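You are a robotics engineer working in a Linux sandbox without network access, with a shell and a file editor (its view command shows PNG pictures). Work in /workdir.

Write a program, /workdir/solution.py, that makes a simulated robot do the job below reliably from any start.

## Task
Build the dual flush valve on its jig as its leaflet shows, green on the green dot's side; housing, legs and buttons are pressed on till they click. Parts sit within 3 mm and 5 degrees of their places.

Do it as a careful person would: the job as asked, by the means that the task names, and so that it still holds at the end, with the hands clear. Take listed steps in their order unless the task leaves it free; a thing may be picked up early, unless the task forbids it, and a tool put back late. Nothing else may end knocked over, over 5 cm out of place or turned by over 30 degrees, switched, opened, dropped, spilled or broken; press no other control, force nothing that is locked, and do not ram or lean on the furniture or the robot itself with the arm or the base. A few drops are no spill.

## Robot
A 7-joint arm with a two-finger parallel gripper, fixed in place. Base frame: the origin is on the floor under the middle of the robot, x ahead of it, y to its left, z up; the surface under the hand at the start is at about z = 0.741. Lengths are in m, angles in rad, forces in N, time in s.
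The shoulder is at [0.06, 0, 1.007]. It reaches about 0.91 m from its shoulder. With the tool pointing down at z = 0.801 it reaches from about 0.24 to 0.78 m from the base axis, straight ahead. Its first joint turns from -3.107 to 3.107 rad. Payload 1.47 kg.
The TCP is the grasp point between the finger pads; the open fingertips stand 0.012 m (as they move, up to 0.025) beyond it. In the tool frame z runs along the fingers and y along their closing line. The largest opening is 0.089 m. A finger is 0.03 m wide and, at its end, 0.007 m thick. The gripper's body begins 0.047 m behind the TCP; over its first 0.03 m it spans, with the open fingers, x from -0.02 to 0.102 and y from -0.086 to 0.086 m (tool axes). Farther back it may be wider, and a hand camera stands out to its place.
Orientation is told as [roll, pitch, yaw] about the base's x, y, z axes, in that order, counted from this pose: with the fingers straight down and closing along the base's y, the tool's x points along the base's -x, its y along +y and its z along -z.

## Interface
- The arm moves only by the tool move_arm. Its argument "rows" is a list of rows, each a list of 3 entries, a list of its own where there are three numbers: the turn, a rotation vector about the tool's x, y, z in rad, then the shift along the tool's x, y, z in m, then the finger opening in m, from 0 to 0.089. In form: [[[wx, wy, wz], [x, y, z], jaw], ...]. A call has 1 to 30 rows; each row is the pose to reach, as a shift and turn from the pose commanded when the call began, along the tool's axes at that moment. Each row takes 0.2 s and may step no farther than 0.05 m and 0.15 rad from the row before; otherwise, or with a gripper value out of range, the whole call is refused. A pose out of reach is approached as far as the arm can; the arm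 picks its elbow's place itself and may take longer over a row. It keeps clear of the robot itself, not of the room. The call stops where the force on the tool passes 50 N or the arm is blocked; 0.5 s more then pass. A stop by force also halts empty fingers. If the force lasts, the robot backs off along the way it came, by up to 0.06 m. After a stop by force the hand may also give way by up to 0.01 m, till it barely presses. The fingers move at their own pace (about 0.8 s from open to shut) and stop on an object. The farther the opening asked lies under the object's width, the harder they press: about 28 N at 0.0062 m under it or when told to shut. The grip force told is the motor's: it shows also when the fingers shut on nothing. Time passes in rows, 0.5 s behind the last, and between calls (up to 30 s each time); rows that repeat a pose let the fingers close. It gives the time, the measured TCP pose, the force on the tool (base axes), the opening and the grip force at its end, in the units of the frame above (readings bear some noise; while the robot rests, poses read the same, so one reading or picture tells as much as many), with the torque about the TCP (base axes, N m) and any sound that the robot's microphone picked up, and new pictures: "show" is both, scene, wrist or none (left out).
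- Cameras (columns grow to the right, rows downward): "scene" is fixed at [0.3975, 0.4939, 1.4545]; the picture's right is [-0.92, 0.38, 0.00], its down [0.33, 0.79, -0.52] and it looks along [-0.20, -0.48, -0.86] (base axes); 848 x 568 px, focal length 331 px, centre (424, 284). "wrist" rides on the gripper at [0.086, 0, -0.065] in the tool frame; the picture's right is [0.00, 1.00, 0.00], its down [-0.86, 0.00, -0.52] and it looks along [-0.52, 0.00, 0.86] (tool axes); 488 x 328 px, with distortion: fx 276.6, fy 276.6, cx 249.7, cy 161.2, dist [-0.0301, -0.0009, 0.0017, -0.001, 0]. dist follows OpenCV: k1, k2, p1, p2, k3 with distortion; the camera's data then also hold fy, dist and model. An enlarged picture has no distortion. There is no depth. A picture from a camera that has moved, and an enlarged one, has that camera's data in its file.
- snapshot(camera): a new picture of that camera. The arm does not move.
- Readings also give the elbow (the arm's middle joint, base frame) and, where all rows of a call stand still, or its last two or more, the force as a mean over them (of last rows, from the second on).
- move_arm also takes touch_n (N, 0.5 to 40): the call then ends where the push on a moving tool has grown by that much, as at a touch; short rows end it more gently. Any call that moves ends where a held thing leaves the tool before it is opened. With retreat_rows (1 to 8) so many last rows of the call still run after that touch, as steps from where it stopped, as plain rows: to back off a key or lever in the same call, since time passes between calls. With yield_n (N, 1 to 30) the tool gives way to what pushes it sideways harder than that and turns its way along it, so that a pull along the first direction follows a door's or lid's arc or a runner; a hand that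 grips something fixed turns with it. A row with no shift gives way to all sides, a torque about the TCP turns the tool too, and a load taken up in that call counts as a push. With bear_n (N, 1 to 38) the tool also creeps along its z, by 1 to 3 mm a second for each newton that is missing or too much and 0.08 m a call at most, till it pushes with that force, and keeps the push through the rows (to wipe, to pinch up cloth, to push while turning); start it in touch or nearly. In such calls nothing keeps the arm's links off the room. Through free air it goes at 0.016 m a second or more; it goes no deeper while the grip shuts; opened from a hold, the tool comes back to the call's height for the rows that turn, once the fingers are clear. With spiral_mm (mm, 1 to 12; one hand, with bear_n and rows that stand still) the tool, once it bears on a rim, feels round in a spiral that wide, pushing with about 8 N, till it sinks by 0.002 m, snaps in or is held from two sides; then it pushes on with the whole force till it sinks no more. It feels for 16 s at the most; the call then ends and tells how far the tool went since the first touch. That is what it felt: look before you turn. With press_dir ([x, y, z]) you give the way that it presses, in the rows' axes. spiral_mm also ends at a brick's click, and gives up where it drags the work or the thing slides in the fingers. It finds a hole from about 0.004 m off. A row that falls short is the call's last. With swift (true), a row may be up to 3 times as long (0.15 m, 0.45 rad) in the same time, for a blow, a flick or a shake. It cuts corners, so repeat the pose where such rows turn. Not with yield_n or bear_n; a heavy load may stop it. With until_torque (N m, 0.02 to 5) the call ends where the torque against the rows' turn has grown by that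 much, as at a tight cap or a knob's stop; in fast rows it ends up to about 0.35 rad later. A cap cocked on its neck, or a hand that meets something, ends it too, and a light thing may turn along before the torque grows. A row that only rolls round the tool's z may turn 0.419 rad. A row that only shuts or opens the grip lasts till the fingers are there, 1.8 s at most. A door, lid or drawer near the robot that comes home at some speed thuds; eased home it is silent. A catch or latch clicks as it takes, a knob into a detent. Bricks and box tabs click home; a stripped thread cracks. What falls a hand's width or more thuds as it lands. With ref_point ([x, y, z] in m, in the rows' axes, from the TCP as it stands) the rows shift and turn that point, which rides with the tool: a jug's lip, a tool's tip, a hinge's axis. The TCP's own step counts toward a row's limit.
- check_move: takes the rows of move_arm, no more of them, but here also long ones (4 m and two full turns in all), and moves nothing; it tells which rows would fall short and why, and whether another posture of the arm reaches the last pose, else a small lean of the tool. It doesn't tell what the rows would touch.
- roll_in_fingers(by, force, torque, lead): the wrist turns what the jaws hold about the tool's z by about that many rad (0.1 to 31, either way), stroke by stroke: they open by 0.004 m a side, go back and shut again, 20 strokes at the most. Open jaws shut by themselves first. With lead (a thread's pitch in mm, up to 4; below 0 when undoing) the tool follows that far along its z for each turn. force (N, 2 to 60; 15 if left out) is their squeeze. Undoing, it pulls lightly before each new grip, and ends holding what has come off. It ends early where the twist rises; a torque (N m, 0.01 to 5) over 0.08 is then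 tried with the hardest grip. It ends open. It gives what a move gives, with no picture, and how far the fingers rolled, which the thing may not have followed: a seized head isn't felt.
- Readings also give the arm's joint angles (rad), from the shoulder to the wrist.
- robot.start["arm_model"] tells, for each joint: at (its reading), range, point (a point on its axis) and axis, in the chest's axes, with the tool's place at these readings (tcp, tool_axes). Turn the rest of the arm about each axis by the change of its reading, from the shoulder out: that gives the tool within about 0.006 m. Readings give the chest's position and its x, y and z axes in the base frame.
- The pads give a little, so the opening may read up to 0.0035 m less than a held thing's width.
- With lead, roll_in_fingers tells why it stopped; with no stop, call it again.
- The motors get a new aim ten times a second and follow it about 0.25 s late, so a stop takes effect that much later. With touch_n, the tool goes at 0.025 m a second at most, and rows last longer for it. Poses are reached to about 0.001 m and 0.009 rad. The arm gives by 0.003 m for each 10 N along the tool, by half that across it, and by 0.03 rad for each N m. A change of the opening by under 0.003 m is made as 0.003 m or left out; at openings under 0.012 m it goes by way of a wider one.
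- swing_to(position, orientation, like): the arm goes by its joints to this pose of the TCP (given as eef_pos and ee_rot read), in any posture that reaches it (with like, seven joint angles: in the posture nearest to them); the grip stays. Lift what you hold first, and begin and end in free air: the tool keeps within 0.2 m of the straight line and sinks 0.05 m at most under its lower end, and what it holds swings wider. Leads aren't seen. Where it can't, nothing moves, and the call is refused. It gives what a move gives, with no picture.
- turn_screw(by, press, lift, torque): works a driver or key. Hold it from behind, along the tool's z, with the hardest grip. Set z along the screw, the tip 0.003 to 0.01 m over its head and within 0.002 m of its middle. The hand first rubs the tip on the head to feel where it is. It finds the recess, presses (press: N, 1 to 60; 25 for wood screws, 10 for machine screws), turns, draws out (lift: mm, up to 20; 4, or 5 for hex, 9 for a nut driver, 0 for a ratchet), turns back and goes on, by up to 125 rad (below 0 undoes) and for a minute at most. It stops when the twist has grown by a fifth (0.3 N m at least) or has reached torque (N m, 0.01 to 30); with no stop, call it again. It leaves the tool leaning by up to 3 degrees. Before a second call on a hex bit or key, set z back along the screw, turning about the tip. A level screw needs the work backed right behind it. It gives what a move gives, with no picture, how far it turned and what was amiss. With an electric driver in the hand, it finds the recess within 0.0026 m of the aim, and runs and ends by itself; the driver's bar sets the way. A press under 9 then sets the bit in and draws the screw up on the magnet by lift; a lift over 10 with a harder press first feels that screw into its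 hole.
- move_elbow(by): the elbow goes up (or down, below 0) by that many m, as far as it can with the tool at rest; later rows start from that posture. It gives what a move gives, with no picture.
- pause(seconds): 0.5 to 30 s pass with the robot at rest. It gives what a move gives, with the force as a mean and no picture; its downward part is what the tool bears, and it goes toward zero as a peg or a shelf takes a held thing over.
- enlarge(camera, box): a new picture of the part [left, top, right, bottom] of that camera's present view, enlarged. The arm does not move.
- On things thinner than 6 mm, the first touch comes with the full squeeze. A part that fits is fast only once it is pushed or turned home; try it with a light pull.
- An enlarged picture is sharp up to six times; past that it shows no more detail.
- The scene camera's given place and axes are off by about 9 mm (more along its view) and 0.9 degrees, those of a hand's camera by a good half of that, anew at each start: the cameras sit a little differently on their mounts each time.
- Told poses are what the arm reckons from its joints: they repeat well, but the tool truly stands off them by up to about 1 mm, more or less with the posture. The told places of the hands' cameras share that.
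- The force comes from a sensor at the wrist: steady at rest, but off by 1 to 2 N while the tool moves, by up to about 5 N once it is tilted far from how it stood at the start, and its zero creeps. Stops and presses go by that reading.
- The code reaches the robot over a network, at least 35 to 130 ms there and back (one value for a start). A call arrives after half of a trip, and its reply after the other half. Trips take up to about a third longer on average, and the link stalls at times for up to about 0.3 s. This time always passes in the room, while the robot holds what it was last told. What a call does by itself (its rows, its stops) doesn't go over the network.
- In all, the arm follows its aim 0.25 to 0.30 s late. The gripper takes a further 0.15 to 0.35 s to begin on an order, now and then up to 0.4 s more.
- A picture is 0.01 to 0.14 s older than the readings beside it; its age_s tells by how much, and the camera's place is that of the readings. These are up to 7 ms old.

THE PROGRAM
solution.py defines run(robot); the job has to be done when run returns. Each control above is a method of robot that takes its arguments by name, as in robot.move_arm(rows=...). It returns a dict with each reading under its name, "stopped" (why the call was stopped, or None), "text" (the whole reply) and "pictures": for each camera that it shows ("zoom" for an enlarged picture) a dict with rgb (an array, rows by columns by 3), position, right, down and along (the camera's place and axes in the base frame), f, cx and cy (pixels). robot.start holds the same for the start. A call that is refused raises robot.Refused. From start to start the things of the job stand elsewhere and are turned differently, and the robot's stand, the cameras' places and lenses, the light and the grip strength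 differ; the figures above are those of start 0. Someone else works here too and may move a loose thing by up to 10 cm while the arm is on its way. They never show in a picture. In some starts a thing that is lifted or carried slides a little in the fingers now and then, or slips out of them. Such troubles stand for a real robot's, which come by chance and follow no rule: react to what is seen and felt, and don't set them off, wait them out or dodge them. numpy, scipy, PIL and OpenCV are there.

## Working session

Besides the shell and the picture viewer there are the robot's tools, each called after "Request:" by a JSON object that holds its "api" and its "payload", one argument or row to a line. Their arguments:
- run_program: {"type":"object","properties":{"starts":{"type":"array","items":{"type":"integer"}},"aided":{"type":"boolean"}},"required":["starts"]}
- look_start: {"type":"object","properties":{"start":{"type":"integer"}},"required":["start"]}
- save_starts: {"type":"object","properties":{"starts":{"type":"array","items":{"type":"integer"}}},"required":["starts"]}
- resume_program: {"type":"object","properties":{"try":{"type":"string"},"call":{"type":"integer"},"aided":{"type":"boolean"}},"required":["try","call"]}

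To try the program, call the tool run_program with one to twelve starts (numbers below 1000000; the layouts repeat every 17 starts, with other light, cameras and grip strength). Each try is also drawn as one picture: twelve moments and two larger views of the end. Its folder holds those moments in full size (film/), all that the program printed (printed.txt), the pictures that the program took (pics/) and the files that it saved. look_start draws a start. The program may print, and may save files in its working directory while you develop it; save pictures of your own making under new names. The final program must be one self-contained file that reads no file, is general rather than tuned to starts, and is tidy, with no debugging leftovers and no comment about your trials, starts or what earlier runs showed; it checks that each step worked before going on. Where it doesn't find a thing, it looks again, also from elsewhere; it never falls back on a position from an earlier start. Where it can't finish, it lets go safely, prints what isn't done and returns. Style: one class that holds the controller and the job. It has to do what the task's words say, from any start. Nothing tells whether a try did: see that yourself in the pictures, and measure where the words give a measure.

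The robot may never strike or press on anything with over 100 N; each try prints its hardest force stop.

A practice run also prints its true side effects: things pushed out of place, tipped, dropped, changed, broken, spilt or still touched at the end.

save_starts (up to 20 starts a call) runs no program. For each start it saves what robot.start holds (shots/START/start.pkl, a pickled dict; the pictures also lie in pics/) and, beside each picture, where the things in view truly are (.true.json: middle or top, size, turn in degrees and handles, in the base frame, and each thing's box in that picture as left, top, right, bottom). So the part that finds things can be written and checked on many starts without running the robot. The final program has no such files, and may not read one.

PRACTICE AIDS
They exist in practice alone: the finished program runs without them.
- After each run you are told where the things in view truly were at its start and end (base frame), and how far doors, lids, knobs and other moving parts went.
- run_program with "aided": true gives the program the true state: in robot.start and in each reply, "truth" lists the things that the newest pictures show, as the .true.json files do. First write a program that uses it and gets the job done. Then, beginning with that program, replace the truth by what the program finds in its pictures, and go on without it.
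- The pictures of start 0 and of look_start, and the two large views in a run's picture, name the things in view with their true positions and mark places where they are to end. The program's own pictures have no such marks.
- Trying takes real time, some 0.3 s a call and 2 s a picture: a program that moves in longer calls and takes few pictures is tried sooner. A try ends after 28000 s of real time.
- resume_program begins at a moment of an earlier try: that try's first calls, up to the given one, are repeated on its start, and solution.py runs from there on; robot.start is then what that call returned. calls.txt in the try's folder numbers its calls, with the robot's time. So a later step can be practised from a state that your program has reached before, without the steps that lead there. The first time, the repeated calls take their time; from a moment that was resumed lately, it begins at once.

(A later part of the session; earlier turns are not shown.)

```bash
cd /workdir && cat src/1_head.py && sed -n 1,420p src/4_job.py
```

```text
"""Builds the dual flush valve on its jig, in the order of its leaflet.

Things are found and measured by fitting edge models to the hand camera's pictures.
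Lengths are in mm, angles in rad, and poses are 4 x 4 matrices.
"""
from itertools import product
from types import SimpleNamespace as Record

import cv2
import numpy as np
from numpy.linalg import inv, norm
from scipy import fft, ndimage
from scipy.spatial import ConvexHull
from scipy.spatial.transform import Rotation


# ---------------------------------------------------------------- geometry

def rigid(shift=(0, 0, 0), turn=(0, 0, 0)):
    pose = np.eye(4)
    pose[:3, :3] = Rotation.from_rotvec(turn).as_matrix()
    pose[:3, 3] = shift
    return pose


def upright(place, yaw=0.0):
    return rigid(place, (0, 0, yaw))


def carry(pose, points):
    return np.asarray(points, float) @ pose[:3, :3].T + pose[:3, 3]


def twist(pose):
    """The shift and the rotation vector of a pose, as six numbers."""
    return np.r_[pose[:3, 3], Rotation.from_matrix(pose[:3, :3]).as_rotvec()]


def apart(pose, other):
    """How far two poses differ; a turn counts as its arc at 100 mm."""
    return norm(twist(inv(pose) @ other) * (1, 1, 1, 100, 100, 100))


def raised(pose, by):
    return rigid((0, 0, by)) @ pose


def backed(tool, by):
    return tool @ rigid((0, 0, -by))


def yaw_of(pose):
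    """The heading of a pose, told by its y axis."""
    return np.arctan2(-pose[0, 1], pose[1, 1])


def tilt_of(pose):
    return np.arccos(np.clip(pose[2, 2], -1, 1))


def lowest(pose, points):
    return carry(pose, points)[:, 2].min()


def tool_pose(place, yaw, pitch=0.0):
    """Fingers down; a positive pitch swings them towards the camera's side."""
    return upright(place, yaw) @ rigid(turn=(0, pitch + np.pi, 0))


def lean_and_yaw(tool):
    """A tool's orientation as a lean about a level axis that follows a turn about the vertical."""
    axis = np.cross((0, 0, -1), tool[:3, 2])
    lean = unit(axis) * np.arctan2(norm(axis), -tool[2, 2])
    return lean, yaw_of(rigid(turn=-lean) @ tool)


def wrap(angle):
    return (angle + np.pi) % (2 * np.pi) - np.pi


def unit(vectors):
    return vectors / np.maximum(norm(vectors, axis=-1, keepdims=True), 1e-9)


def circle(x, y, z, radius, count):
    angles = np.linspace(0, 2 * np.pi, count, endpoint=False)
    return np.c_[x + radius * np.cos(angles), y + radius * np.sin(angles), np.full(count, z)]


def rectangle(half_x, half_y, z):
    corners = [(-half_x, -half_y, z), (half_x, -half_y, z), (half_x, half_y, z), (-half_x, half_y, z)]
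    return list(zip(corners, corners[1:] + corners[:1]))



# ---------------------------------------------------------------- the job

ARM_SPAN = 638
LOOK_DOWN = 0.544
HOPS = [(0, 0), (0, 0), (1.5, 0), (-1.5, 0), (0, 1.3), (0, -1.3), (3, 0), (-3, 0),
        (1.8, 1.3), (-1.8, -1.3), (1.8, -1.3), (-1.8, 1.3), (4.5, 0), (-4.5, 0)]
SURVEY_SPOTS = [(-210, -60), (230, -90), (200, 110), (0, -130), (-330, 20), (380, 20), (0, 40), (-150, -190)]


class Setback(Exception):
    """A step did not work out; it is worth so many tries."""

    def __init__(self, message, tries=5):
        super().__init__(message)
        self.tries = tries


def crampedness(gap):
    """A cost for leaving little room."""
    return 1.2 * max(12 - gap, 0) + 2.5 * max(5 - gap, 0) if gap > 1 else np.inf


class ValveBuilder:
    """The controller and the job.

    places holds the poses of the things that are known, held the part in the fingers. A part counts as fallen
    from a slip till it is mounted, and as tumbled for good. known_ends tells which way a loose rod's top points.
    """

    def __init__(self, robot):
        self.robot = robot
        self.clicked = False
        start = robot.start
        self.read(start)
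        self.jaw = self.opening
        self.shoulder = 1000 * (np.array(start["chest position"]) + start["arm_model"]["point"][0])
        self.lens = start["pictures"]["wrist"]
        self.camera = inv(self.tool) @ make_view(self.lens).told
        self.mount_error = np.eye(4)
        self.white = self.table = self.outset = None
        self.places = {}
        self.to_do = list(PARTS)
        self.mounted = set()
        self.fallen = set()
        self.tumbled = set()
        self.known_ends = {}
        self.tried_grips = []
        self.missed_grips = 0
        self.false_leads = []
        self.held = None

    # ------------------------------------------------------------ moving

    def read(self, reply):
        self.tool = tool_pose(1000 * np.array(reply["eef_pos"]), 0)
        self.tool[:3, :3] = Rotation.from_euler("xyz", reply["ee_rot"]).as_matrix() @ self.tool[:3, :3]
        self.opening = 1000 * reply["grip_width"]
        self.force = np.array(reply["wrist_force"])
        self.joints = reply["joint angles"]
        self.listen(reply)

    def listen(self, reply):
        self.clicked |= any(sound in str(reply.get("heard")) for sound in ("snap", "click"))
        return reply

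    def follow(self, poses, **options):
        """Runs through poses, one a row, counted from where the tool is. Tells whether it got through."""
        origin = self.tool
        size = 30 if "touch_n" in options else 22
        for first in range(0, len(poses), size):
            batch = poses[first:first + size]
            steps = [twist(inv(origin) @ pose) for pose in batch]
            reply = self.robot.move_arm(
                rows=[[step[3:].tolist(), (step[:3] / 1000).tolist(), self.jaw / 1000] for step in steps], **options)
            self.read(reply)
            self.check_hold(reply["stopped"])
            if reply["stopped"]:
                return False
            origin = batch[-1]
        return True

    def azimuth(self, pose):
        return np.arctan2(*(pose[:2, 3] - self.shoulder[:2])[::-1])

    def wrist_turn(self, tool):
        """About how far the last joint is turned from its middle."""
        turn = wrap(lean_and_yaw(tool)[1] - self.azimuth(tool) - np.pi)
        return wrap(turn + self.joints[6]) - self.joints[6] if tool is self.tool else turn

    def line(self, start, goal, step=35):
        """Poses along a straight line, turning the way that the last joint allows."""
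        (lean, yaw), (end_lean, _) = lean_and_yaw(start), lean_and_yaw(goal)
        turn = self.wrist_turn(goal) - self.wrist_turn(start) + self.azimuth(goal) - self.azimuth(start)
        shift = goal[:3, 3] - start[:3, 3]
        count = int(max(norm(shift) / step, (abs(turn) + norm(end_lean - lean)) / 0.13)) + 1
        return [rigid(start[:3, 3] + share * shift, lean + share * (end_lean - lean))
                @ tool_pose((0, 0, 0), yaw + share * turn) for share in np.arange(1, count + 1) / count]

    def move(self, goal, step=35, **options):
        return self.follow(self.line(self.tool, goal, step) + [goal], **options)

    def settle(self, goal, point=(0, 0, 0)):
        """Moves, and corrects the tool's place till a point that rides with it lies where the goal puts it."""
        self.move(goal, 8)
        for _ in range(2):
            error = carry(goal, point) - carry(self.tool, point)
            if norm(error[:2]) > 0.6:
                self.move(rigid(0.7 * error) @ self.tool)

    def set_jaw(self, opening):
        self.jaw = float(np.clip(opening, 0, 89))
        self.follow([self.tool] * 3)

    def raise_elbow(self):
        """Brings the elbow back up when it has drifted to one side."""
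        if 0.4 < abs(self.joints[2]) < 1.5:
            q, t, was = np.array(self.joints), _D.t, self.tool  #D
            self.read(self.robot.move_elbow(by=0.2))
            LOG("   elbow", q, np.array(self.joints), _D.t - t, apart(was, self.tool))  #D

    def unwind(self):
        """Swings the arm out of a twisted posture; the hand has to be high in free air."""
        if abs(self.joints[2]) >= 1.5:
            q, t, was = np.array(self.joints), _D.t, self.tool  #D
            turn = Rotation.from_matrix((self.tool @ inv(tool_pose((0, 0, 0), 0)))[:3, :3])
            self.read(self.robot.swing_to(
                position=(self.tool[:3, 3] / 1000).tolist(), orientation=turn.as_euler("xyz").tolist(),
                like=[float(self.azimuth(self.tool)), 0, 0, 1.6, 0, 1, self.joints[6]]))
            LOG("NOTE swing", q.round(1), np.round(self.joints, 1), _D.t - t, apart(was, self.tool))  #D

    # ------------------------------------------------------------ planning

    def wrist(self, tool):
        flange = carry(tool, (0, 0, -247))
        outward = flange - self.shoulder
        return flange - 76 * unit(outward - tool[:3, 2] * (outward @ tool[:3, 2]))

    def forearm(self, wrist):
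        """The way from the wrist to the elbow, which the arm keeps up."""
        span = self.shoulder - wrist
        upward = unit(np.cross(span, np.cross((0, 0, 1), span)))
        return 0.56 * span + upward * np.sqrt(max(650 ** 2 - span @ span, 0)) / 2

    def overreach(self, tool):
        return norm(self.wrist(tool) - self.shoulder) - ARM_SPAN

    def strain(self, tool):
        """A cost for how near a pose brings the wrist to its limits; it is infinite out of reach."""
        wrist, turn = self.wrist(tool), abs(self.wrist_turn(tool))
        span = self.shoulder - wrist
        bend = np.cross(unit(self.forearm(wrist)), tool[:3, 2]) @ unit(np.cross((0, 0, 1), span))
        if norm(span) > ARM_SPAN or norm(span[:2]) < 130 or bend < 0.25 or turn > 2.9:
            return np.inf
        return 20 * (max(turn - 2.4, 0) + max(0.45 - bend, 0))

    def drawn_in(self, tool, by=0):
        """A pose moved towards the robot by that much, and further till the arm reaches it."""
        inward = unit((self.shoulder - tool[:3, 3]) * (1, 1, 0))
        while self.overreach(rigid(by * inward) @ tool) > 0 and by < 400:
            by += 5
        return rigid(by * inward) @ tool

    def things(self, *but):
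        return [(SHAPES[name], pose) for name, pose in self.places.items() if name not in but]

    def obstacles(self, *but):
        return np.vstack([np.zeros((0, 3))] + [carry(pose, SURFACES[name])
                                               for name, pose in self.places.items() if name not in but])

    def clearance(self, tool, opening, points, held=None):
        """The least gap that the hand, what it holds and the forearm keep from the points and the bench top."""
        local = carry(inv(tool), points)
        local = local[(np.abs(local[:, :2]) < 150).all(1) & (local[:, 2] < 160)]
        wrist = self.wrist(tool)
        gaps = [distance(hand_shape(opening), local), distance(CAMERA_SHAPE, local),
                min(lowest(tool, HAND_CORNERS) - 4, wrist[2] - 60) - self.table]
        if held:
            gaps += [distance(SHAPES[held.name], carry(inv(held.pose), local)),
                     lowest(tool @ held.pose, SURFACES[held.name]) - self.table]
        hinge = 100 * unit(np.cross(self.shoulder - wrist, tool[:3, 2]))
        for start, axis in ((wrist, self.forearm(wrist)), (wrist - hinge / 2, hinge)):
            along = np.clip((points - start) @ axis / (axis @ axis), 0, 1)
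            gaps.append(norm(points - start - along[:, None] * axis, axis=1).min(initial=200) - 52)
        return min(gaps)

    def route(self, start, goal):
        """The corners of the lowest way between two poses that keeps clear of everything known."""
        points, opening = self.obstacles(), max(self.jaw, self.opening)
        ends = [(pose[:3, 3], self.clearance(pose, opening, points, self.held)) for pose in (start, goal)]

        def exits(pose, height):
            """Ways up from a pose, with their costs: straight, slanting towards the robot, or backing out first."""
            over, back = raised(pose, height - pose[2, 3]), backed(pose, 90)
            yield 0, [self.drawn_in(over)]
            yield 110, [self.drawn_in(over, 110)]
            if pose[2, 2] > -0.97 and self.overreach(back) < 0:
                yield 130, [back, self.drawn_in(raised(back, max(height - back[2, 3], 0)))]

        def spare_room(pose):
            wanted = min(18, *(max(0.8 * gap + 0.1 * norm(pose[:2, 3] - place[:2]),
                                   min(0.15 * norm(pose[:3, 3] - place), 1.5)) for place, gap in ends))
            leaving = norm((pose - start)[:3, 3]) < 40
            return (self.clearance(pose, opening, points, self.held) - wanted) / (max(wanted, 1.5) + 1.5 * leaving)

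        level = max(start[2, 3], goal[2, 3])
        ways = [(rise + cost + goal_cost, [start, *up, *down[::-1], goal]) for rise in range(0, 281, 20)
                for (cost, up), (goal_cost, down) in product(exits(start, level + rise), exits(goal, level + rise))]
        best = Record(spare=-0.7, corners=None)
        for _, corners in sorted(ways, key=lambda way: way[0]):
            spare = np.inf
            for pose in (pose for leg in zip(corners, corners[1:]) for pose in self.line(*leg, step=12)):
                spare = min(spare, spare_room(pose))
                if spare <= best.spare:
                    break
            else:
                best = Record(corners=corners, spare=spare)
                best.cost = _  #D
            if best.spare >= 0:
                break
        LOG("   route", getattr(best, "cost", -1), 0, 0, round(best.spare, 2), [round(g) for _, g in ends])  #D
        if not best.corners:
            raise Setback("there is no clear way for the hand")
        return best.corners[1:]

    def travel(self, *goals):
        if not self.held:
            self.raise_elbow()
        corners, poses = [self.tool], []
        for goal in goals:
            corners += self.route(corners[-1], goal)
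        for start, end in zip(corners, corners[1:]):
            if not np.allclose(start, end):
                poses += self.line(start, end, 25 if self.held else 35) + [end]
        if not self.follow(poses):
            raise Setback("the arm was stopped on its way")
        if apart(self.tool, goals[-1]) > 3:
            self.move(goals[-1])
        if apart(self.tool, goals[-1]) > 8:
            raise Setback("the arm fell short of its goal")

    def grip_at(self, name, way, hold, along):
        """The tool pose that has the pads as near a part's middle, or along from it, as the fingertips allow.

        They stay clear of what the part lies on now, and by hold above its foot once it is in its stance.
        Gives None if the pads would then miss the part.
        """
        spec, pose, stance = PARTS[name], way.turned, way.stance
        tip, tips = fingertip(stance.width), tip_corners(stance.width)
        core = carry(stance.pose, np.linspace((0, 0, 1), (0, 0, spec.top - 1), 100)) + (along, 0, 0)
        tool, foot = rigid(core.mean(0)) @ way.hand @ rigid((0, 0, 15 - tip)), lowest(stance.pose, SURFACES[name])
        tool = raised(tool, max(foot + hold - lowest(tool, tips), 0))
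        if lowest(tool, HAND_CORNERS) < foot + 8:
            return None
        tool = pose @ inv(stance.pose) @ tool
        tool = raised(tool, max(max(lowest(pose, SURFACES[name]), self.table) + 0.7 - lowest(tool, tips), 0))
        x, _, z = carry(inv(tool) @ pose @ inv(stance.pose), core).T
        on_pads = np.minimum(tip - z, 15 - np.abs(x)).max() > 1.2
        snug = distance(hand_shape(stance.width + 2), carry(inv(tool) @ pose, SURFACES[name])) > 0
        return tool if on_pads and snug else None

    def grip_ways(self, name, pose):
        """The ways to turn the hand to a part, each with the part's stance and the hand's pose to it, and a cost.

        Far, cramped or fallen parts call for a leaning hand. An oblong part may be gripped askew: it then
        turns into line as the fingers close.
        """
        spec, standing = PARTS[name], tilt_of(pose) < 0.1
        either_end = spec.reversible and not standing and name not in self.known_ends
        ends = [pose, turned_over(spec, pose)] if either_end else [pose]
        spins = np.arange(-12, 12) if spec.round else np.arange(-3, 4) if standing else np.zeros(1)
        hands = [(pitch, tool_pose((0, 0, 0), side, pitch))
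                 for side, pitch in product((0, np.pi), 0.112 * np.arange(-9, 10))]
        wanted = [stance for stance in stances(name) if not (standing and stance.short)]
        for end, spin, stance in product(ends, spins * np.pi / 12, wanted):
            skew = 0 if spec.round else abs(spin)
            turned = end @ upright((0, 0, 0), spin + np.arctan2(end[2, 1], end[2, 0]) * (spec.round and not standing))
            upended = turned @ inv(stance.pose)
            for pitch, hand in hands:
                tool = upended @ hand
                if tool[2, 2] < -0.497 and not (stance.rolls and pitch):
                    leans = np.array([np.pi - tilt_of(tool), abs(pitch)])
                    cost = (8 * (leans + leans ** 2).sum() - 2.5 * pitch + 12 * skew + 30 * abs(tool[2, 1])
                            + abs(abs(self.wrist_turn(tool)) - np.pi / 2) + 45 * stance.short)
                    yield Record(cost=cost, turned=turned, skew=skew, stance=stance, hand=hand)

    def plan_grip(self, name, pose, limit=np.inf):
        """How a part is best gripped to be set upright, nearer to upright or in the open, if under a cost limit."""
        spec, standing, options = PARTS[name], tilt_of(pose) < 0.1, []
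        lift = 8 if not standing else spec.stroke + 10 if pose[2, 3] > self.table + 35 else 26 if spec.peg else 8
        holds = [spec.hold] if standing else spec.hold - np.array([15, 27, 39]) if spec.peg else [1.5]
        for way in self.grip_ways(name, pose):
            shifts = way.stance.length * np.array([0, -0.2, 0.2, -0.4, 0.4] if way.stance.length > 60 else [0])
            for (rank, hold), along, play in product(enumerate([1] if way.stance.short else holds), shifts, (14, 6)):
                options.append((way.cost + 2 * rank + abs(along) / 2 + (14 - play) / 4, way, hold, along, play))
        body, points, others = carry(pose, SURFACES[name]), self.obstacles(name), self.things(name)
        points = points[(points[:, 2] > body[:, 2].min() + 1) & (norm(points - body.mean(0), axis=1) < 480)]
        best = None
        for cost, way, hold, along, play in sorted(options, key=lambda option: option[0]):
            if cost >= limit:
                break
            opening = (way.stance.width + 32 * np.sin(way.skew)) / np.cos(way.skew) + play
            tool = None if opening > 89 or way.skew and along else self.grip_at(name, way, hold, along)
            if tool is None or cost + self.strain(tool) >= limit or self.overreach(raised(tool, lift)) > 0:
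                continue
            gap = self.clearance(tool, opening, points)
            if way.skew:
                gap = min(gap, distance(spec.form, carry(inv(way.turned), points)))
            if cost + crampedness(gap) >= limit:
                continue
            eye = (tool @ self.camera)[:3, 3]
            cost += sum(12 * (apart(tool, tried) < 40) for tried in self.tried_grips)
            cost += 15 * np.any([hidden(*thing, body[::5], eye, -1) for thing in others], 0).mean()
            rise = body[:, 2].max() + 14 - lowest(tool, tip_corners(way.stance.width))
            for way_out in (0, 0, rise), rise * tool[:3, 2] / tool[2, 2]:
                path = self.line(tool, rigid(way_out) @ tool, 6)
                room = min(gap, *(self.clearance(at, opening, points) for at in [raised(tool, lift), *path[::-2]]))
                total = cost + crampedness(room) + max(self.strain(tool), self.strain(path[-1]))
                if total < limit and min(distance(hand_shape(opening), carry(inv(at), body)) for at in path) > 1:
                    limit = total - 0.5
                    best = Record(cost=total, tool=tool, above=path[-1], lift=lift, opening=opening, turned=way.turned,
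                                  stance=way.stance)
                    best.info = (np.arcsin(way.hand[2, 0]), self.wrist_turn(tool), room, way.skew, play, norm(way_out[:2]), along, way.stance.short, np.pi - tilt_of(tool))  #D
        return best

    def shove_length(self, name, lane, bearing, points):
        """A cost and a length for pushing a part along a lane to where it and a hand above it have the most room."""
        spec, pose, ends = PARTS[name], self.places[name], [(np.inf, 0)]
        core = SURFACES[name][::3] - spec.middle[:3, 3]
        core = carry(pose @ spec.middle, core * (1 - 2 / np.abs(core).max(0)))
        for far in range(12, 145, 12):
            shift = rigid(far * lane[:3, 0])
            if carry(inv(self.places["bench"]) @ shift, core)[:, 1].min() < BENCH_EDGE + 15 or any(
                    distance(form, carry(inv(at) @ shift, core)) == 0 for form, at in self.things(name)):
                break
            hands = [shift @ tool_pose(lane[:3, 3] + (0, 0, 27), bearing + side) for side in (0, np.pi)]
            room = min(25, distance(spec.form, carry(inv(shift @ pose), points)),
                       10 + max(self.clearance(hand, spec.width + 6, points) for hand in hands))
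            ends.append((abs(far - 24) / 8 - 3 * room, far))
        return min(ends)

    def plan_shove(self, name):
        """The ends of a stroke with shut fingers that pushes a hemmed-in part into the open."""
        spec, pose, points = PARTS[name], self.places[name], self.obstacles(name)
        foot, fingers = max(lowest(pose, SURFACES[name]), self.table), surface(hand_shape(0))
        points = points[points[:, 2] > foot + 1]
        axis = pose[:3, 2 if spec.round or abs(pose[2, 0]) > 0.7 else 0]
        bearing, strokes = np.arctan2(axis[1], axis[0]), []
        for heading in np.arange(16) * np.pi / 8:
            lane = upright((*middle_of(name, pose)[:2], foot), bearing + heading)
            lane_cost, far = self.shove_length(name, lane, bearing, points)
            along, across, heights = carry(inv(lane) @ pose, SURFACES[name]).T
            lean_axis = (inv(lane) @ self.places["bench"])[:3, 0]
            for lean, quarters in product((0, 0.35, 0.7), range(4)):
                hand = rigid(turn=lean * lean_axis) @ tool_pose((0, 0, 0), quarters * np.pi / 2)
                pusher = carry(hand, fingers)
                pusher = pusher[pusher[:, 2] < pusher[:, 2].min() + min(heights.max(), 20)]
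                low, high, wide = pusher.min(0), pusher.max(0), np.ptp(pusher[:, 1]) / 2
                asides = 0, -0.85 * wide, 0.85 * wide, 0.8 * across.min(), 0.8 * across.max()
                for aside, length in product(asides, {far, min(far, 10)}):
                    rear = along[np.abs(across - aside) < wide + 2].min(initial=0)
                    start, end = (lane @ rigid((x - high[0], aside - low[1] - wide, 1.5 - low[2])) @ hand
                                  for x in (rear - 4, rear + length))
                    cost = (lane_cost + 20 * spec.round * abs(np.sin(heading)) + 0.6 * abs(aside) - wide / 2
                            + 30 * lean + 60 * (length < far))
                    strokes.append(Record(cost=cost, start=start, end=end))
        best = Record(cost=np.inf)
        for stroke in sorted(strokes, key=lambda stroke: stroke.cost):
            if stroke.cost >= best.cost:
                break
            corners = [backed(stroke.start, 40), stroke.start, stroke.end, backed(stroke.end, 40)]
            stroke.cost += max(map(self.strain, corners))
            stroke.cost += sum(25 * (apart(stroke.start, tried) < 40) for tried in self.tried_grips)
            if stroke.cost < best.cost and self.clearance(stroke.start, 0, points) > 1:
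                path = corners + self.line(stroke.start, stroke.end, 12)
                stroke.cost += crampedness(min(self.clearance(at, 0, points) for at in path))
                best = stroke if stroke.cost < best.cost else best
        if best.cost == np.inf:
            raise Setback(f"the hand cannot get at the {name}", tries=3)
        LOG("NOTE shove", best.cost, (best.end - best.start)[:3, 3], np.pi - tilt_of(best.start))  #D
        return best.start, best.end

    def plan_rest(self):
        """A free place for the held part in its stance, turned so that it can be gripped well there."""
        name, stance, points = self.held.name, self.held.stance, self.obstacles()
        stance = rigid((*-middle_of(name, stance)[:2], -lowest(stance, SURFACES[name]))) @ stance
        spots = carry(self.places["bench"], list(product(range(-330, 301, 30), range(-180, 91, 30), [0])))
        rooms = np.array([norm((points - spot)[:, :2], axis=1).min() for spot in spots]) - radius_of(name)
        costs = norm((spots - self.tool[:3, 3])[:, :2], axis=1) / 20 + np.maximum(70 - rooms, 0) / 2
        costs[rooms < 5], options = np.inf, []
        while costs.min() < np.inf and len(options) < 30:
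            spot = spots[costs.argmin()]
            for rest in (upright(spot, yaw) @ stance for yaw in np.arange(12) * np.pi / 6):
                tool = rest @ inv(self.held.pose)
                cost = (costs.min() + self.strain(tool) + abs(self.wrist_turn(tool) - self.wrist_turn(self.tool))
                        + crampedness(self.clearance(raised(tool, 4), self.opening + 14, points) - 4))
                options += [Record(cost=cost, rest=rest)] if cost < np.inf else []
            costs[norm(spots - spot, axis=1) < 80] = np.inf
        best = Record(cost=np.inf)
        for option in sorted(options, key=lambda option: option.cost):
            if option.cost < best.cost:
                grip = self.plan_grip(name, laid_flat(name, option.rest, self.table), best.cost - option.cost)
                best = Record(cost=option.cost + grip.cost, rest=option.rest) if grip else best
        if best.cost == np.inf:
            raise Setback(f"there is no room to set the {name} down")
        LOG("  rest plan", best.cost, carry(inv(self.places["jig"]), best.rest[:3, 3]))  #D
        return best.rest

    def plan_seat(self, name):
        """The held part's pose on the jig, turned so that the hand has the most room."""
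        spec, jig, points = PARTS[name], self.places["jig"], self.obstacles()
        if not spec.round:
            return spec.seat
        options = []
        for yaw in np.arange(16) * np.pi / 8:
            seat = spec.seat @ upright((0, 0, 0), yaw - yaw_of(inv(self.held.pose)))
            seated = jig @ seat @ inv(self.held.pose)
            tools = raised(seated, self.let_go_height() + 6), raised(seated, spec.stroke + 30)
            strain = max(map(self.strain, tools))
            if strain < np.inf:
```

```bash
cd /workdir && sed -n 420,929p src/4_job.py
```

```text
            if strain < np.inf:
                gap = min(self.clearance(tool, spec.width + 8, points) for tool in tools)
                cost = (strain + 3 * max(5 - gap, 0) + 4 * abs(np.sin(yaw)) + 0.1 * np.cos(yaw) * spec.seat[0, 3]
                        + 0.3 * abs(self.wrist_turn(tools[0]) - self.wrist_turn(self.tool)))
                options.append(Record(cost=cost, seat=seat))
                options[-1].info = (yaw, gap)  #D
        if not options:
            raise Setback(f"the arm cannot bring the {name} over its seat")
        best = min(options, key=lambda option: option.cost)
        LOG("  seat plan", np.array([best.cost, *best.info]))  #D
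        return best.seat

    def let_go_height(self):
        """How far above its seat the held part has to be let go, as the fingers cannot follow it further."""
        spec = PARTS[self.held.name]
        tips = lowest(inv(self.held.pose), [(x, 0, fingertip(self.opening)) for x in (-15, 15)])
        return spec.stroke + 3 - tips if spec.peg and tips < spec.stroke else spec.drop

    # ------------------------------------------------------------ looking

    def enlarged(self, box):
        reply = self.robot.enlarge(camera="wrist", box=[int(round(edge)) for edge in box])
        return self.listen(reply)["pictures"]["zoom"]

    def view_of(self, picture):
        view = make_view(picture)
        view.pose, view.tool, view.opening = view.told @ self.mount_error, self.tool, self.opening
        view.blockers = [(hand_shape(self.opening), self.tool)]
        return view

    def look(self, points=None, margin=12):
        """A picture enlarged round the points, or else the whole picture."""
        size = np.array(self.lens["rgb"].shape[1::-1])
        low, high = np.zeros(2), size
        if points is not None:
            pixels = project(Record(pose=self.tool @ self.camera @ self.mount_error, f=self.lens["f"],
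                                    centre=(self.lens["cx"], self.lens["cy"])), points)
            low, high = np.clip(pixels.min(0) - margin, 0, size), np.clip(pixels.max(0) + margin, 0, size)
            extent = np.minimum(max(*(high - low), size[0] / 6), size)
            low = np.clip((low + high - extent) / 2, 0, size - extent)
            high = low + extent
        return self.view_of(self.enlarged([*low, *high]))

    def look_at(self, name, pose, margin=12):
        return self.look(carry(pose, SURFACES[name]), margin)

    def overview(self):
        """The whole picture at twice its resolution."""
        size = np.tile(self.lens["rgb"].shape[1::-1], 2)
        return self.view_of(stitch([self.enlarged(size * (x, y, x + 0.512, y + 0.512))
                                    for x, y in product((0, 0.488), repeat=2)]))

    def hover(self, place, height):
        """Brings the camera over a place, looking straight down between the open fingers."""
        over = upright((*place[:2], self.table + height))
        tool = tool_pose((0, 0, 0), self.azimuth(over) + np.pi, LOOK_DOWN)
        tool = self.drawn_in(rigid(over[:3, 3] - (tool @ self.camera)[:3, 3]) @ tool)
        points = self.obstacles()
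        while self.clearance(tool, 89, points) < 25:
            tool = self.drawn_in(raised(tool, 20))
        while norm((self.wrist(tool) - self.shoulder)[:2]) < 160:
            tool = rigid(10 * unit((over[:3, 3] - self.shoulder) * (1, 1, 0))) @ tool
        self.travel(tool)
        if self.jaw < 89:
            self.set_jaw(89)
        if height > 450:
            self.unwind()

    def find_jig(self):
        ahead = self.azimuth(self.tool)
        self.jaw = 89
        self.move(raised(self.tool, max(1090 - self.tool[2, 3], 0)))
        for radius, turn in product((520, 400), (0, -0.45, 0.45, -0.9, 0.9, -1.35, 1.35)):
            azimuth = np.clip(ahead + turn, -2, 2)
            place = (*(self.shoulder[:2] + radius * np.array([np.cos(azimuth), np.sin(azimuth)])), 1130)
            self.move(tool_pose(place, azimuth + np.pi, LOOK_DOWN))
            view = self.look()
            for found in detect(view, SHAPES["jig"], 740, None, 15):
                LOG("jig", radius, turn, found.support, found.share)  #D
                self.white = np.median(spot_colours(view, carry(found.pose, SHAPES["jig"].spots["white"])), axis=0)
                return found.pose, view
        raise Setback("the jig is nowhere to be seen")

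    def calibrate(self):
        """Finds the jig, and learns from it and from the fingers how the camera really sits on the hand."""
        jig, first_view = self.find_jig()
        jig_views, finger_views = [first_view], []
        for height, turn, opening in ((270, -1.25, 89), (170, -1, 60), (200, -0.5, 30), (170, 0, 89)):
            self.jaw = opening
            self.move(self.drawn_in(tool_pose(carry(jig, (0, 0, height)), yaw_of(jig) + turn * np.pi)))
            jig_views.append(self.look(carry(jig, circle(0, 0, 40, 75, 12))))
            if opening < 89:
                finger_views.append(self.look(carry(self.tool, edge_points(finger_edges(opening))[0]), 45))
                finger_views[-1].blockers = []
        view, form = finger_views[-1], finger_edges(finger_views[-1].opening)
        guesses = [fit([view], form, nudged(view.tool, view.pose, (0, 0, depth, 0, 0, 0)), (18, 18, 0, 0, 0, 0),
                       (20, 20, 20, 0, 0, 0), view.pose).pose for depth in range(-16, 17, 4)]
        fingers = max((fit([view], form, guess, (4, 4, 4, 0, 0, 0), (20, 20, 20, 0, 0, 0)) for guess in guesses),
                      key=lambda found: found.support)
        step = inv(view.told) @ view.tool @ inv(fingers.pose) @ view.told
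        for refinement in range(4):
            self.mount_error = self.mount_error @ step
            for view in jig_views + finger_views:
                view.pose = view.told @ self.mount_error
            if refinement == 0:
                jig = fit([first_view], SHAPES["jig"], jig, (18, 18, 18, 0, 0, 0), (30, 30, 30, 0, 0, 0.1)).pose
            step, jig, supports = solve_mount(jig, jig_views, finger_views)
        LOG("mount", twist(self.mount_error) * [1, 1, 1, 1e3, 1e3, 1e3], np.array(supports), twist(jig), TRUE("jig", jig))  #D
        if sum(support < 0.5 for support in supports) > 1:
            raise Setback("the hand camera could not be calibrated")
        self.places.update(jig=jig, bench=jig)
        self.table = jig[2, 3]

    def on_bench(self, name, pose, view):
        """Whether a thing can stand there: on the free bench top, in sight and clear of all others."""
        x, y, _ = carry(inv(self.places["bench"]), pose[:3, 3])
        body = carry(pose, SURFACES[name] * (0.8, 0.8, 1))
        return (-470 < x < 500 and BENCH_EDGE - 20 < y < 300 and in_sight(view, body, self.things(name)).mean() > 0.5
                and all(distance(form, carry(inv(at), body)) > 0 for form, at in self.things(name)))

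    def spot(self, name, views):
        """Enters a loose thing's place, if the pictures show it."""
        found = [(f, view) for view in views for f in detect(view, SHAPES[name], self.table, self.white)
                 if self.on_bench(name, f.pose, view)]
        pegs = [peg for peg in PARTS.keys() - self.mounted - self.fallen if name == "block" and PARTS[peg].peg]
        for f, view in found:
            for peg in pegs:
                seen = fit([view], SHAPES[peg], f.pose @ PARTS[peg].slot, (2, 2, 0, 0, 0, 0), (2, 2, 0, 0, 0, 0),
                           others=[(SHAPES[name], f.pose)])
                f.support += seen.support * colours_agree(view, SHAPES[peg], seen.pose, self.white)
        if found:
            best = max((f for f, _ in found), key=lambda f: f.support)
            self.places[name] = best.pose
            self.places.update({peg: best.pose @ PARTS[peg].slot for peg in pegs})
            LOG(" spot", name, round(best.support, 2), len(found), carry(inv(self.places["jig"]), best.pose[:3, 3]).round(), TRUE(name, best.pose))  #D

    def supports(self):
        """Points that a fallen part may rest on."""
        top = carry(self.places["bench"], list(product(range(-600, 600, 4), range(BENCH_EDGE, 290, 4), [0])))
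        return np.vstack([top, self.obstacles("bench", "leaflet")])

    def sits(self, name, views):
        """Whether pictures show a part on its seat."""
        spec, seat, others = PARTS[name], self.places["jig"] @ PARTS[name].seat, self.things(name)
        found = fit(views, spec.form, seat, (3, 3, 0, 0, 0, 0), (3, 3, 3, 0.05, 0.05, 0.05 * (not spec.round)),
                    seat @ spec.middle, others)
        LOG("NOTE sits", FIT(found, seat, views, name, others))  #D
        return (found.support > 0.55 and norm(middle_of(name, found.pose) - middle_of(name, seat)) < 3.5
                and sum(colours_agree(view, spec.form, found.pose, self.white, others) for view in views) > 1)

    def inspect(self, name, place, again=True):
        """Looks at a place from three sides, and enters how a part sits or lies there, if it does."""
        spec, frame, views = PARTS[name], upright(place, self.azimuth(rigid(place))), []
        for offset in (-65, 112, 0), (130, 0, 0), (-65, -112, 0):
            self.hover(carry(frame, offset), 325 + (place[2] - self.table) / 2)
            views.append(self.look(circle(*place, radius_of(name) + 10, 12), 8))
        self.places.pop(name, None)
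        seat = self.places["jig"] @ spec.seat
        if norm(place - middle_of(name, seat)) < 20 and self.sits(name, views):
            self.places[name] = seat
            self.mounted.add(name)
            return
        supports = self.supports()
        supports = supports[np.argsort(norm((supports - place)[:, :2], axis=1))[:500]]
        found = find_fallen(name, views, supports, self.places, self.white, self.outset)
        LOG("NOTE inspect", name, found.merit, round(np.degrees(tilt_of(found.pose))), TRUE(name, found.pose), FIT(found, found.pose, views, name, self.things())[:0])  #D
        if found.merit < 0.78:
            return
        if np.mean([in_picture(view, carry(found.pose, SURFACES[name])) for view in views]) < 0.9:
            if again:
                self.inspect(name, middle_of(name, found.pose), again=False)
            return
        reverse = spec.reversible and found.pose[:3, 2] @ self.known_ends.get(name, (0, 0, 1)) < 0
        pose = turned_over(spec, found.pose) if reverse else found.pose
        flat = laid_flat(name, pose, self.table)
        self.places[name] = flat if np.abs(carry(flat - pose, HULLS[name].points)).max() < 2.2 else pose
        self.fallen.add(name)
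        self.tumbled.add(name)

    def search(self, name, views):
        """Follows up the likeliest trace of a fallen part."""
        supports = self.supports()
        for lead in (place for sought, place in self.false_leads if sought == name):
            supports = supports[norm((supports - lead)[:, :2], axis=1) > 30]
        found = find_fallen(name, views, supports, self.places, self.white, self.outset)
        place = middle_of(name, found.pose)
        LOG("NOTE search", name, found.merit, carry(inv(self.places["jig"]), place).round())  #D
        if found.merit > 0.5:
            self.inspect(name, place)
            self.false_leads.append((name, place))

    def survey(self):
        """Finds all loose things anew, from further places as long as any is missing."""
        standing = [name for name in ("block", "housing", "bridge", "bezel", "float", "seal ring", "plunger",
                                      "green button", "blue button", "ring weight")
                    if name not in self.mounted | self.fallen]
        bench, views, inspected, self.false_leads = self.places["bench"], [], set(), []
        for count, spot in enumerate(SURVEY_SPOTS, 1):
            self.hover(carry(bench, (*spot, 0)), 490)
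            views.append(self.overview())
            if count < (4 if self.fallen else 3):
                continue
            self.places = {name: self.places[name] for name in {"jig", "bench"} | self.mounted | inspected}
            self.places["leaflet"] = find_leaflet(views, bench).pose
            for name in standing:
                if name not in inspected:
                    self.spot(name, views)
            self.outset = self.outset or Record(views=views[:], places=dict(self.places))
            for name in PARTS:
                if name not in self.places and (name in self.fallen or count > 5):
                    self.search(name, views)
                    inspected |= {name} & self.places.keys()
            if self.places.keys() >= {"block", *PARTS}:
                return

    def measure(self, name, view, span=6, shaded=False):
        """Corrects a resting thing's place by a close picture. Tells whether the picture bears it out."""
        pose, others = self.places[name], self.things(name)
        form, tilted = seen_as(name, pose), tilt_of(pose) > 0.1
        span = min(span, 3) if name in self.fallen else span
        turn = span / 60 if form.lines or tilted else 0
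        middle = upright(carry(pose, SURFACES[name].mean(0)), yaw_of(pose))
        spreads = (9, 9, 0.4 * (view.pose[2, 2] > -0.75), 0, 0, 3 * turn)
        found = fit([view], form, pose, (span, span, 0, 0, 0, turn), spreads, middle, others)
        LOG("  measure", name, FIT(found, pose, [view], name, others, middle), TRUE(name, found.pose))  #D
        if found.support < (0.4 if tilted or shaded else 0.52) or found.share < 0.2:
            return False
        self.places[name] = found.pose
        return True

    # ------------------------------------------------------------ handling

    def check_hold(self, stop=None):
        if self.held and (self.opening < self.held.opening - 2 or "left the tool" in str(stop)):
            name, opening, self.held = self.held.name, self.held.opening, None
            self.set_jaw(opening + 8)
            self.fallen.add(name)
            self.known_ends.pop(name, None)
            seat = self.places["jig"] @ PARTS[name].seat
            if norm((self.tool - seat)[:2, 3]) < 30:
                self.places[name] = seat
            raise Setback(f"the {name} slipped out of the fingers")

    def look_at_hold(self):
        """Sees whether the held part has slid or swung in the fingers, and corrects its pose in the hand."""
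        name, pose, others = self.held.name, self.tool @ self.held.pose, self.things()
        view, spec, form = self.look_at(name, pose, 20), PARTS[name], seen_as(name, pose)
        height = min(carry(inv(self.held.pose), (0, 0, 15))[2], spec.top - 3)
        pads = upright(carry(pose, (0, 0, height)), yaw_of(self.tool))
        steady = fit([view], form, pose, np.zeros(6), (0.15, 0.3, 0.5, 0.003, 0.01, 0.003), pads, others)
        across = 5 * np.sin(tilt_of(self.tool))
        slid = fit([view], form, steady.pose, (across * (not spec.peg), 0, 8, 0, 0.12, 0),
                   (0.15 + across / 2, 0.3, 5, 0.003, 0.1, 0.003), pads, others)
        found = slid if slid.support > steady.support + 0.03 else steady
        LOG("  in hand", FIT(found, pose, [view], name, others, pads), steady.support, slid.support, TRUE(name, found.pose))  #D
        if found.support > 0.45:
            self.held.pose = inv(self.tool) @ found.pose

    def pick(self, name, grip):
        LOG("  grip plan", np.array([grip.cost, *grip.info]))  #D
        planned, self.jaw = self.places[name], grip.opening
        self.tried_grips.append(grip.tool)
        self.travel(grip.above)
        if not self.measure(name, self.look_at(name, planned, 25)):
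            if name not in self.fallen:
                del self.places[name]
            raise Setback(f"the {name} is no longer where it was")
        self.missed_grips += 1
        change = self.places[name] @ inv(planned)
        tool, above = change @ grip.tool, change @ grip.above
        way = self.line(above, tool, 4.5)
        if tilt_of(planned) > 0.1:
            way = way[:-1] + self.line(way[-2], raised(tool, -1), 1.2)
        self.follow(self.line(self.tool, above, 4) + way, touch_n=4)
        if self.tool[2, 3] > tool[2, 3] + 3:
            self.move(above, 5)
            raise Setback(f"the hand met something on its way to the {name}")
        self.set_jaw(grip.stance.width - (6 if name == "seal ring" else 14))
        LOG("  gripped", self.opening, _D.calls[-1][2]["grasp_force"], self.force, twist(inv(tool) @ self.tool)[:3])  #D
        off_centre = middle_of(name, inv(self.tool) @ change @ grip.turned)[1]
        self.places[name] = rigid(-off_centre * self.tool[:3, 1]) @ change @ grip.turned
        seen = self.measure(name, self.look_at(name, self.places[name]), 4, shaded=True)
        if abs(self.opening - grip.stance.width + 1) > 3 or not (seen or name in self.fallen):
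            self.set_jaw(grip.opening)
            self.move(above, 5)
            raise Setback(f"the fingers did not get a proper hold of the {name}")
        source, self.missed_grips = self.places.pop(name), 0
        self.mounted.discard(name)
        self.held = Record(name=name, pose=inv(self.tool) @ source, opening=self.opening, stance=grip.stance.pose,
                           source=source, lift=grip.lift)
        self.move(raised(self.tool, grip.lift), 5)

    def shove(self, name):
        start, end = self.plan_shove(name)
        self.fallen.add(name)
        self.tried_grips.append(start)
        self.jaw = 0
        self.travel(backed(start, 40))
        self.move(start, 3, touch_n=4)
        if self.tool[2, 3] < start[2, 3] + 3:
            self.move(raised(end, self.tool[2, 3] - end[2, 3]), 3, touch_n=8)
            pushed = (self.tool - start)[:3, 3] * (1, 1, 0)
            self.places[name] = rigid(pushed - 4 * unit(pushed)) @ self.places[name]
        self.move(backed(self.tool, 40), 8)

    def carry_to(self, goal):
        """Carries the held part low over the bench, and lifts it only near its goal."""
        points, away = self.obstacles(), (self.tool - goal)[:3, 3] * (1, 1, 0)
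        near = rigid(unit(away) * min(norm(away), 160)) @ goal
        headroom = lowest(goal @ self.held.pose, SURFACES[self.held.name]) - self.table - 25
        for low in (raised(near, -down) for down in np.arange(headroom, 20, -20)):
            if self.strain(low) == 0 and self.clearance(low, self.opening, points, self.held) > 20:
                return self.travel(low, goal)
        return self.travel(goal)

    def let_go(self):
        """Opens the fingers and draws them up clear of the part."""
        name, pose, self.held = self.held.name, self.tool @ self.held.pose, None
        self.places[name] = pose
        if name in self.known_ends:
            self.known_ends[name] = pose[:3, 2]
        self.set_jaw(self.opening + 8)
        top = carry(pose, SURFACES[name])[:, 2].max()
        self.move(raised(self.tool, top + 9 - lowest(self.tool, tip_corners(self.opening))), 7)

    def aim_at_guides(self, name):
        """The jig's pose as the things that guide the held part stand now."""
        spec, jig = PARTS[name], self.places["jig"]
        view = self.look(np.vstack([carry(self.places[guide], SURFACES[guide]) for guide in spec.guides]))
        view.blockers.append((spec.form, self.tool @ self.held.pose))
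        shifts = []
        for guide in spec.guides:
            if view.pose[2, 2] < -0.6:
                self.measure(guide, view, 2)
            nominal = PARTS[guide].seat if guide in PARTS else np.eye(4)
            shifts.append((self.places[guide] @ inv(nominal) @ spec.seat - jig @ spec.seat)[:3, 3] * (1, 1, 0))
        return rigid(np.mean(shifts, axis=0)) @ jig

    def lower(self, seat, stroke, let_go_height=lambda: 0):
        """Lowers the held part by touch and lets it go; where it lands on a rim, it tries again close by."""
        held = self.held
        for hop in HOPS:
            tool, drop = seat @ inv(held.pose), let_go_height()
            tool = rigid(carry(upright((0, 0, 0), yaw_of(tool)), (*hop, 0))) @ tool
            self.settle(raised(tool, stroke + 4), held.pose[:3, 3])
            self.move(raised(self.tool, -stroke - 4 + (drop or -7)), 1.6, touch_n=6 if stroke > 8 else 3)
            height = (self.tool @ held.pose)[2, 3] - seat[2, 3]
            LOG("  lowered", hop, self.force @ self.places["jig"][:3, :3], (self.tool @ held.pose - seat)[:3, 3] @ self.places["jig"][:3, :3], TRUE(held.name, seat))  #D
            if height < drop + 4:
                return self.let_go()
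            self.move(raised(self.tool, max(stroke - height, 0) + 4), 4)
            self.look_at_hold()
        raise Setback(f"the {held.name} does not go down to its place")

    def insert(self, name):
        spec, seat = PARTS[name], self.plan_seat(name)
        self.carry_to(raised(self.places["jig"] @ seat @ inv(self.held.pose), spec.stroke + 30))
        self.look_at_hold()
        self.lower(self.aim_at_guides(name) @ seat, spec.stroke, self.let_go_height)
        self.places[name] = self.places["jig"] @ spec.seat
        self.mounted.add(name)

    def set_down(self, rest, stroke=2):
        self.travel(raised(rest @ inv(self.held.pose), stroke + 12))
        self.look_at_hold()
        self.lower(rest, stroke)

    def put_back(self):
        """Returns the held part to where it was taken from; failing that, lets it go as low as it will go."""
        self.fallen.add(self.held.name)
        try:
            self.set_down(self.held.source, self.held.lift - 6)
        except (Setback, self.robot.Refused) as setback:
            print(setback)
        if self.held:
            self.held = None
            self.move(raised(self.tool, self.table - self.tool[2, 3]), 3, touch_n=4)
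            self.set_jaw(self.opening + 8)
            self.move(raised(self.tool, 60), 8)

    def press(self, name):
        """Presses on a part's top with the fingertips till it clicks, without pushing it sideways."""
        self.set_jaw(31 if name == "housing" else 0)
        tip, top = (0, 0, fingertip(self.jaw)), carry(self.places[name], (0, 0, PARTS[name].top))
        ready = tool_pose(top + (0, 0, tip[2] + 7), lean_and_yaw(self.tool)[1])
        if norm((ready - self.tool)[:3, 3]) > 60:
            self.travel(raised(ready, 10))
        self.settle(ready, tip)
        rest, spot, pushed = self.force, carry(self.tool, tip), np.zeros(3)
        inward = unit((self.shoulder - top) * (1, 1, 0))
        self.move(raised(self.tool, -5), 2)
        while not self.clicked and (self.force - rest)[2] < 40 and pushed[2] > -40:
            sideways = 0.15 * (self.force - rest) + 0.5 * (spot - carry(self.tool, tip)) + 0.3 * inward
            shift = np.array([*sideways[:2], -2.5])
            if not self.follow([rigid(shift / 2) @ self.tool, rigid(shift) @ self.tool]):
                break
            pushed += shift
            LOG("  pressed", (carry(self.tool, tip) - top) @ self.places["jig"][:3, :3], (self.force - rest) @ self.places["jig"][:3, :3], sideways @ self.places["jig"][:3, :2])  #D
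        self.move(rigid(-pushed) @ self.tool, 5)
        self.move(raised(ready, 24), 7)
        if not self.clicked:
            raise Setback(f"the {name} did not click", tries=3 if "button" in name else 6)

    def check_seat(self, name):
        if not self.measure(name, self.look_at(name, self.places[name]), 3):
            self.mounted.remove(name)
            self.fallen.add(name)
            raise Setback(f"the {name} does not seem to sit right")

    def locate(self, name):
        """Makes sure that a part's place is known; one that has fallen is looked at anew each time."""
        if abs(self.joints[2]) >= 1.5:
            self.hover(carry(self.places["bench"], (0, -130, 0)), 490)
        if name in self.fallen - self.mounted and name in self.places:
            self.inspect(name, middle_of(name, self.places[name]))
        if name not in self.places:
            self.survey()
        if name not in self.places:
            raise Setback(f"the {name} is nowhere to be seen", tries=2)

    def advance(self, name):
        """Takes a part one step further: into the open, towards upright, or onto its seat. Tells if it is done."""
        self.locate(name)
        if name not in self.mounted:
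            grip, tilt = self.plan_grip(name, self.places[name]), tilt_of(self.places[name])
            if not grip or self.missed_grips > 1:
                self.missed_grips = 0
                self.shove(name)
                return False
            self.pick(name, grip)
            if grip.stance.short or tilt > 0.1 and not PARTS[name].peg:
                self.set_down(self.plan_rest())
                return False
            self.insert(name)
            self.check_seat(name)
        if PARTS[name].clicks and not self.clicked:
            self.press(name)
            self.check_seat(name)
        return True

    def take_off(self, name):
        """Takes a part off the valve again; a rod is laid down to go in other end first. Tells if it is off."""
        self.locate(name)
        if name not in self.mounted:
            return True
        grip = self.plan_grip(name, self.places[name])
        if not grip:
            raise Setback(f"the hand cannot get at the {name}", tries=1)
        self.fallen.add(name)
        self.pick(name, grip)
        if PARTS[name].peg:
            self.known_ends[name] = (0, 0, -1)
            self.held.pose = turned_over(PARTS[name], self.held.pose)
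            self.held.source = turned_over(PARTS[name], self.held.source)
            self.held.stance = tool_pose((0, 0, 0), 0, 0.95) @ self.held.pose
        self.set_down(self.plan_rest())
        return False

    def persist(self, step, name):
        """Repeats a step on a part till it tells that it is done. Tells whether that came about."""
        self.tried_grips, self.clicked, setbacks = [], False, []
        for _ in range(18):
            LOG("==", name, _)  #D
            try:
                if step(name):
                    return True
            except (Setback, self.robot.Refused) as setback:
                print(setback)
                LOG("SETBACK", setback)  #D
                setbacks.append(str(setback))
                if self.held:
                    self.put_back()
                if setbacks.count(str(setback)) >= getattr(setback, "tries", 3):
                    break
        return False

    def assemble(self):
        """Mounts the parts in the leaflet's order.

        A button clicks on one end of its rod only, and the ends look alike. So the button of a rod that has
        tumbled goes first, while the bezel can still come off for the rod to be turned round.
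        """
        to_do, turns_left = self.to_do, 2
        while to_do:
            if to_do == ["green button", "blue button"] and "blue rod" in self.tumbled:
                to_do.reverse()
            name = to_do[0]
            rod = name.replace("button", "rod")
            if self.persist(self.advance, name):
                self.fallen.discard(to_do.pop(0))
            elif len(to_do) == 2 and name in self.mounted and rod in self.tumbled and turns_left:
                turns_left -= 1
                to_do[:0] = [rod, "bezel"]
                if not all(self.persist(self.take_off, part_name) for part_name in to_do[2::-1]):
                    return
            else:
                return

    def build(self):
        try:
            self.calibrate()
            self.assemble()
            self.move(self.drawn_in(raised(self.tool, max(self.table + 300 - self.tool[2, 3], 0))), 20)
        except (Setback, self.robot.Refused) as setback:
            print(setback)
        print("Not mounted: " + ", ".join(self.to_do) if self.to_do else "The valve is built.")


def run(robot):
    ValveBuilder(robot).build()
```

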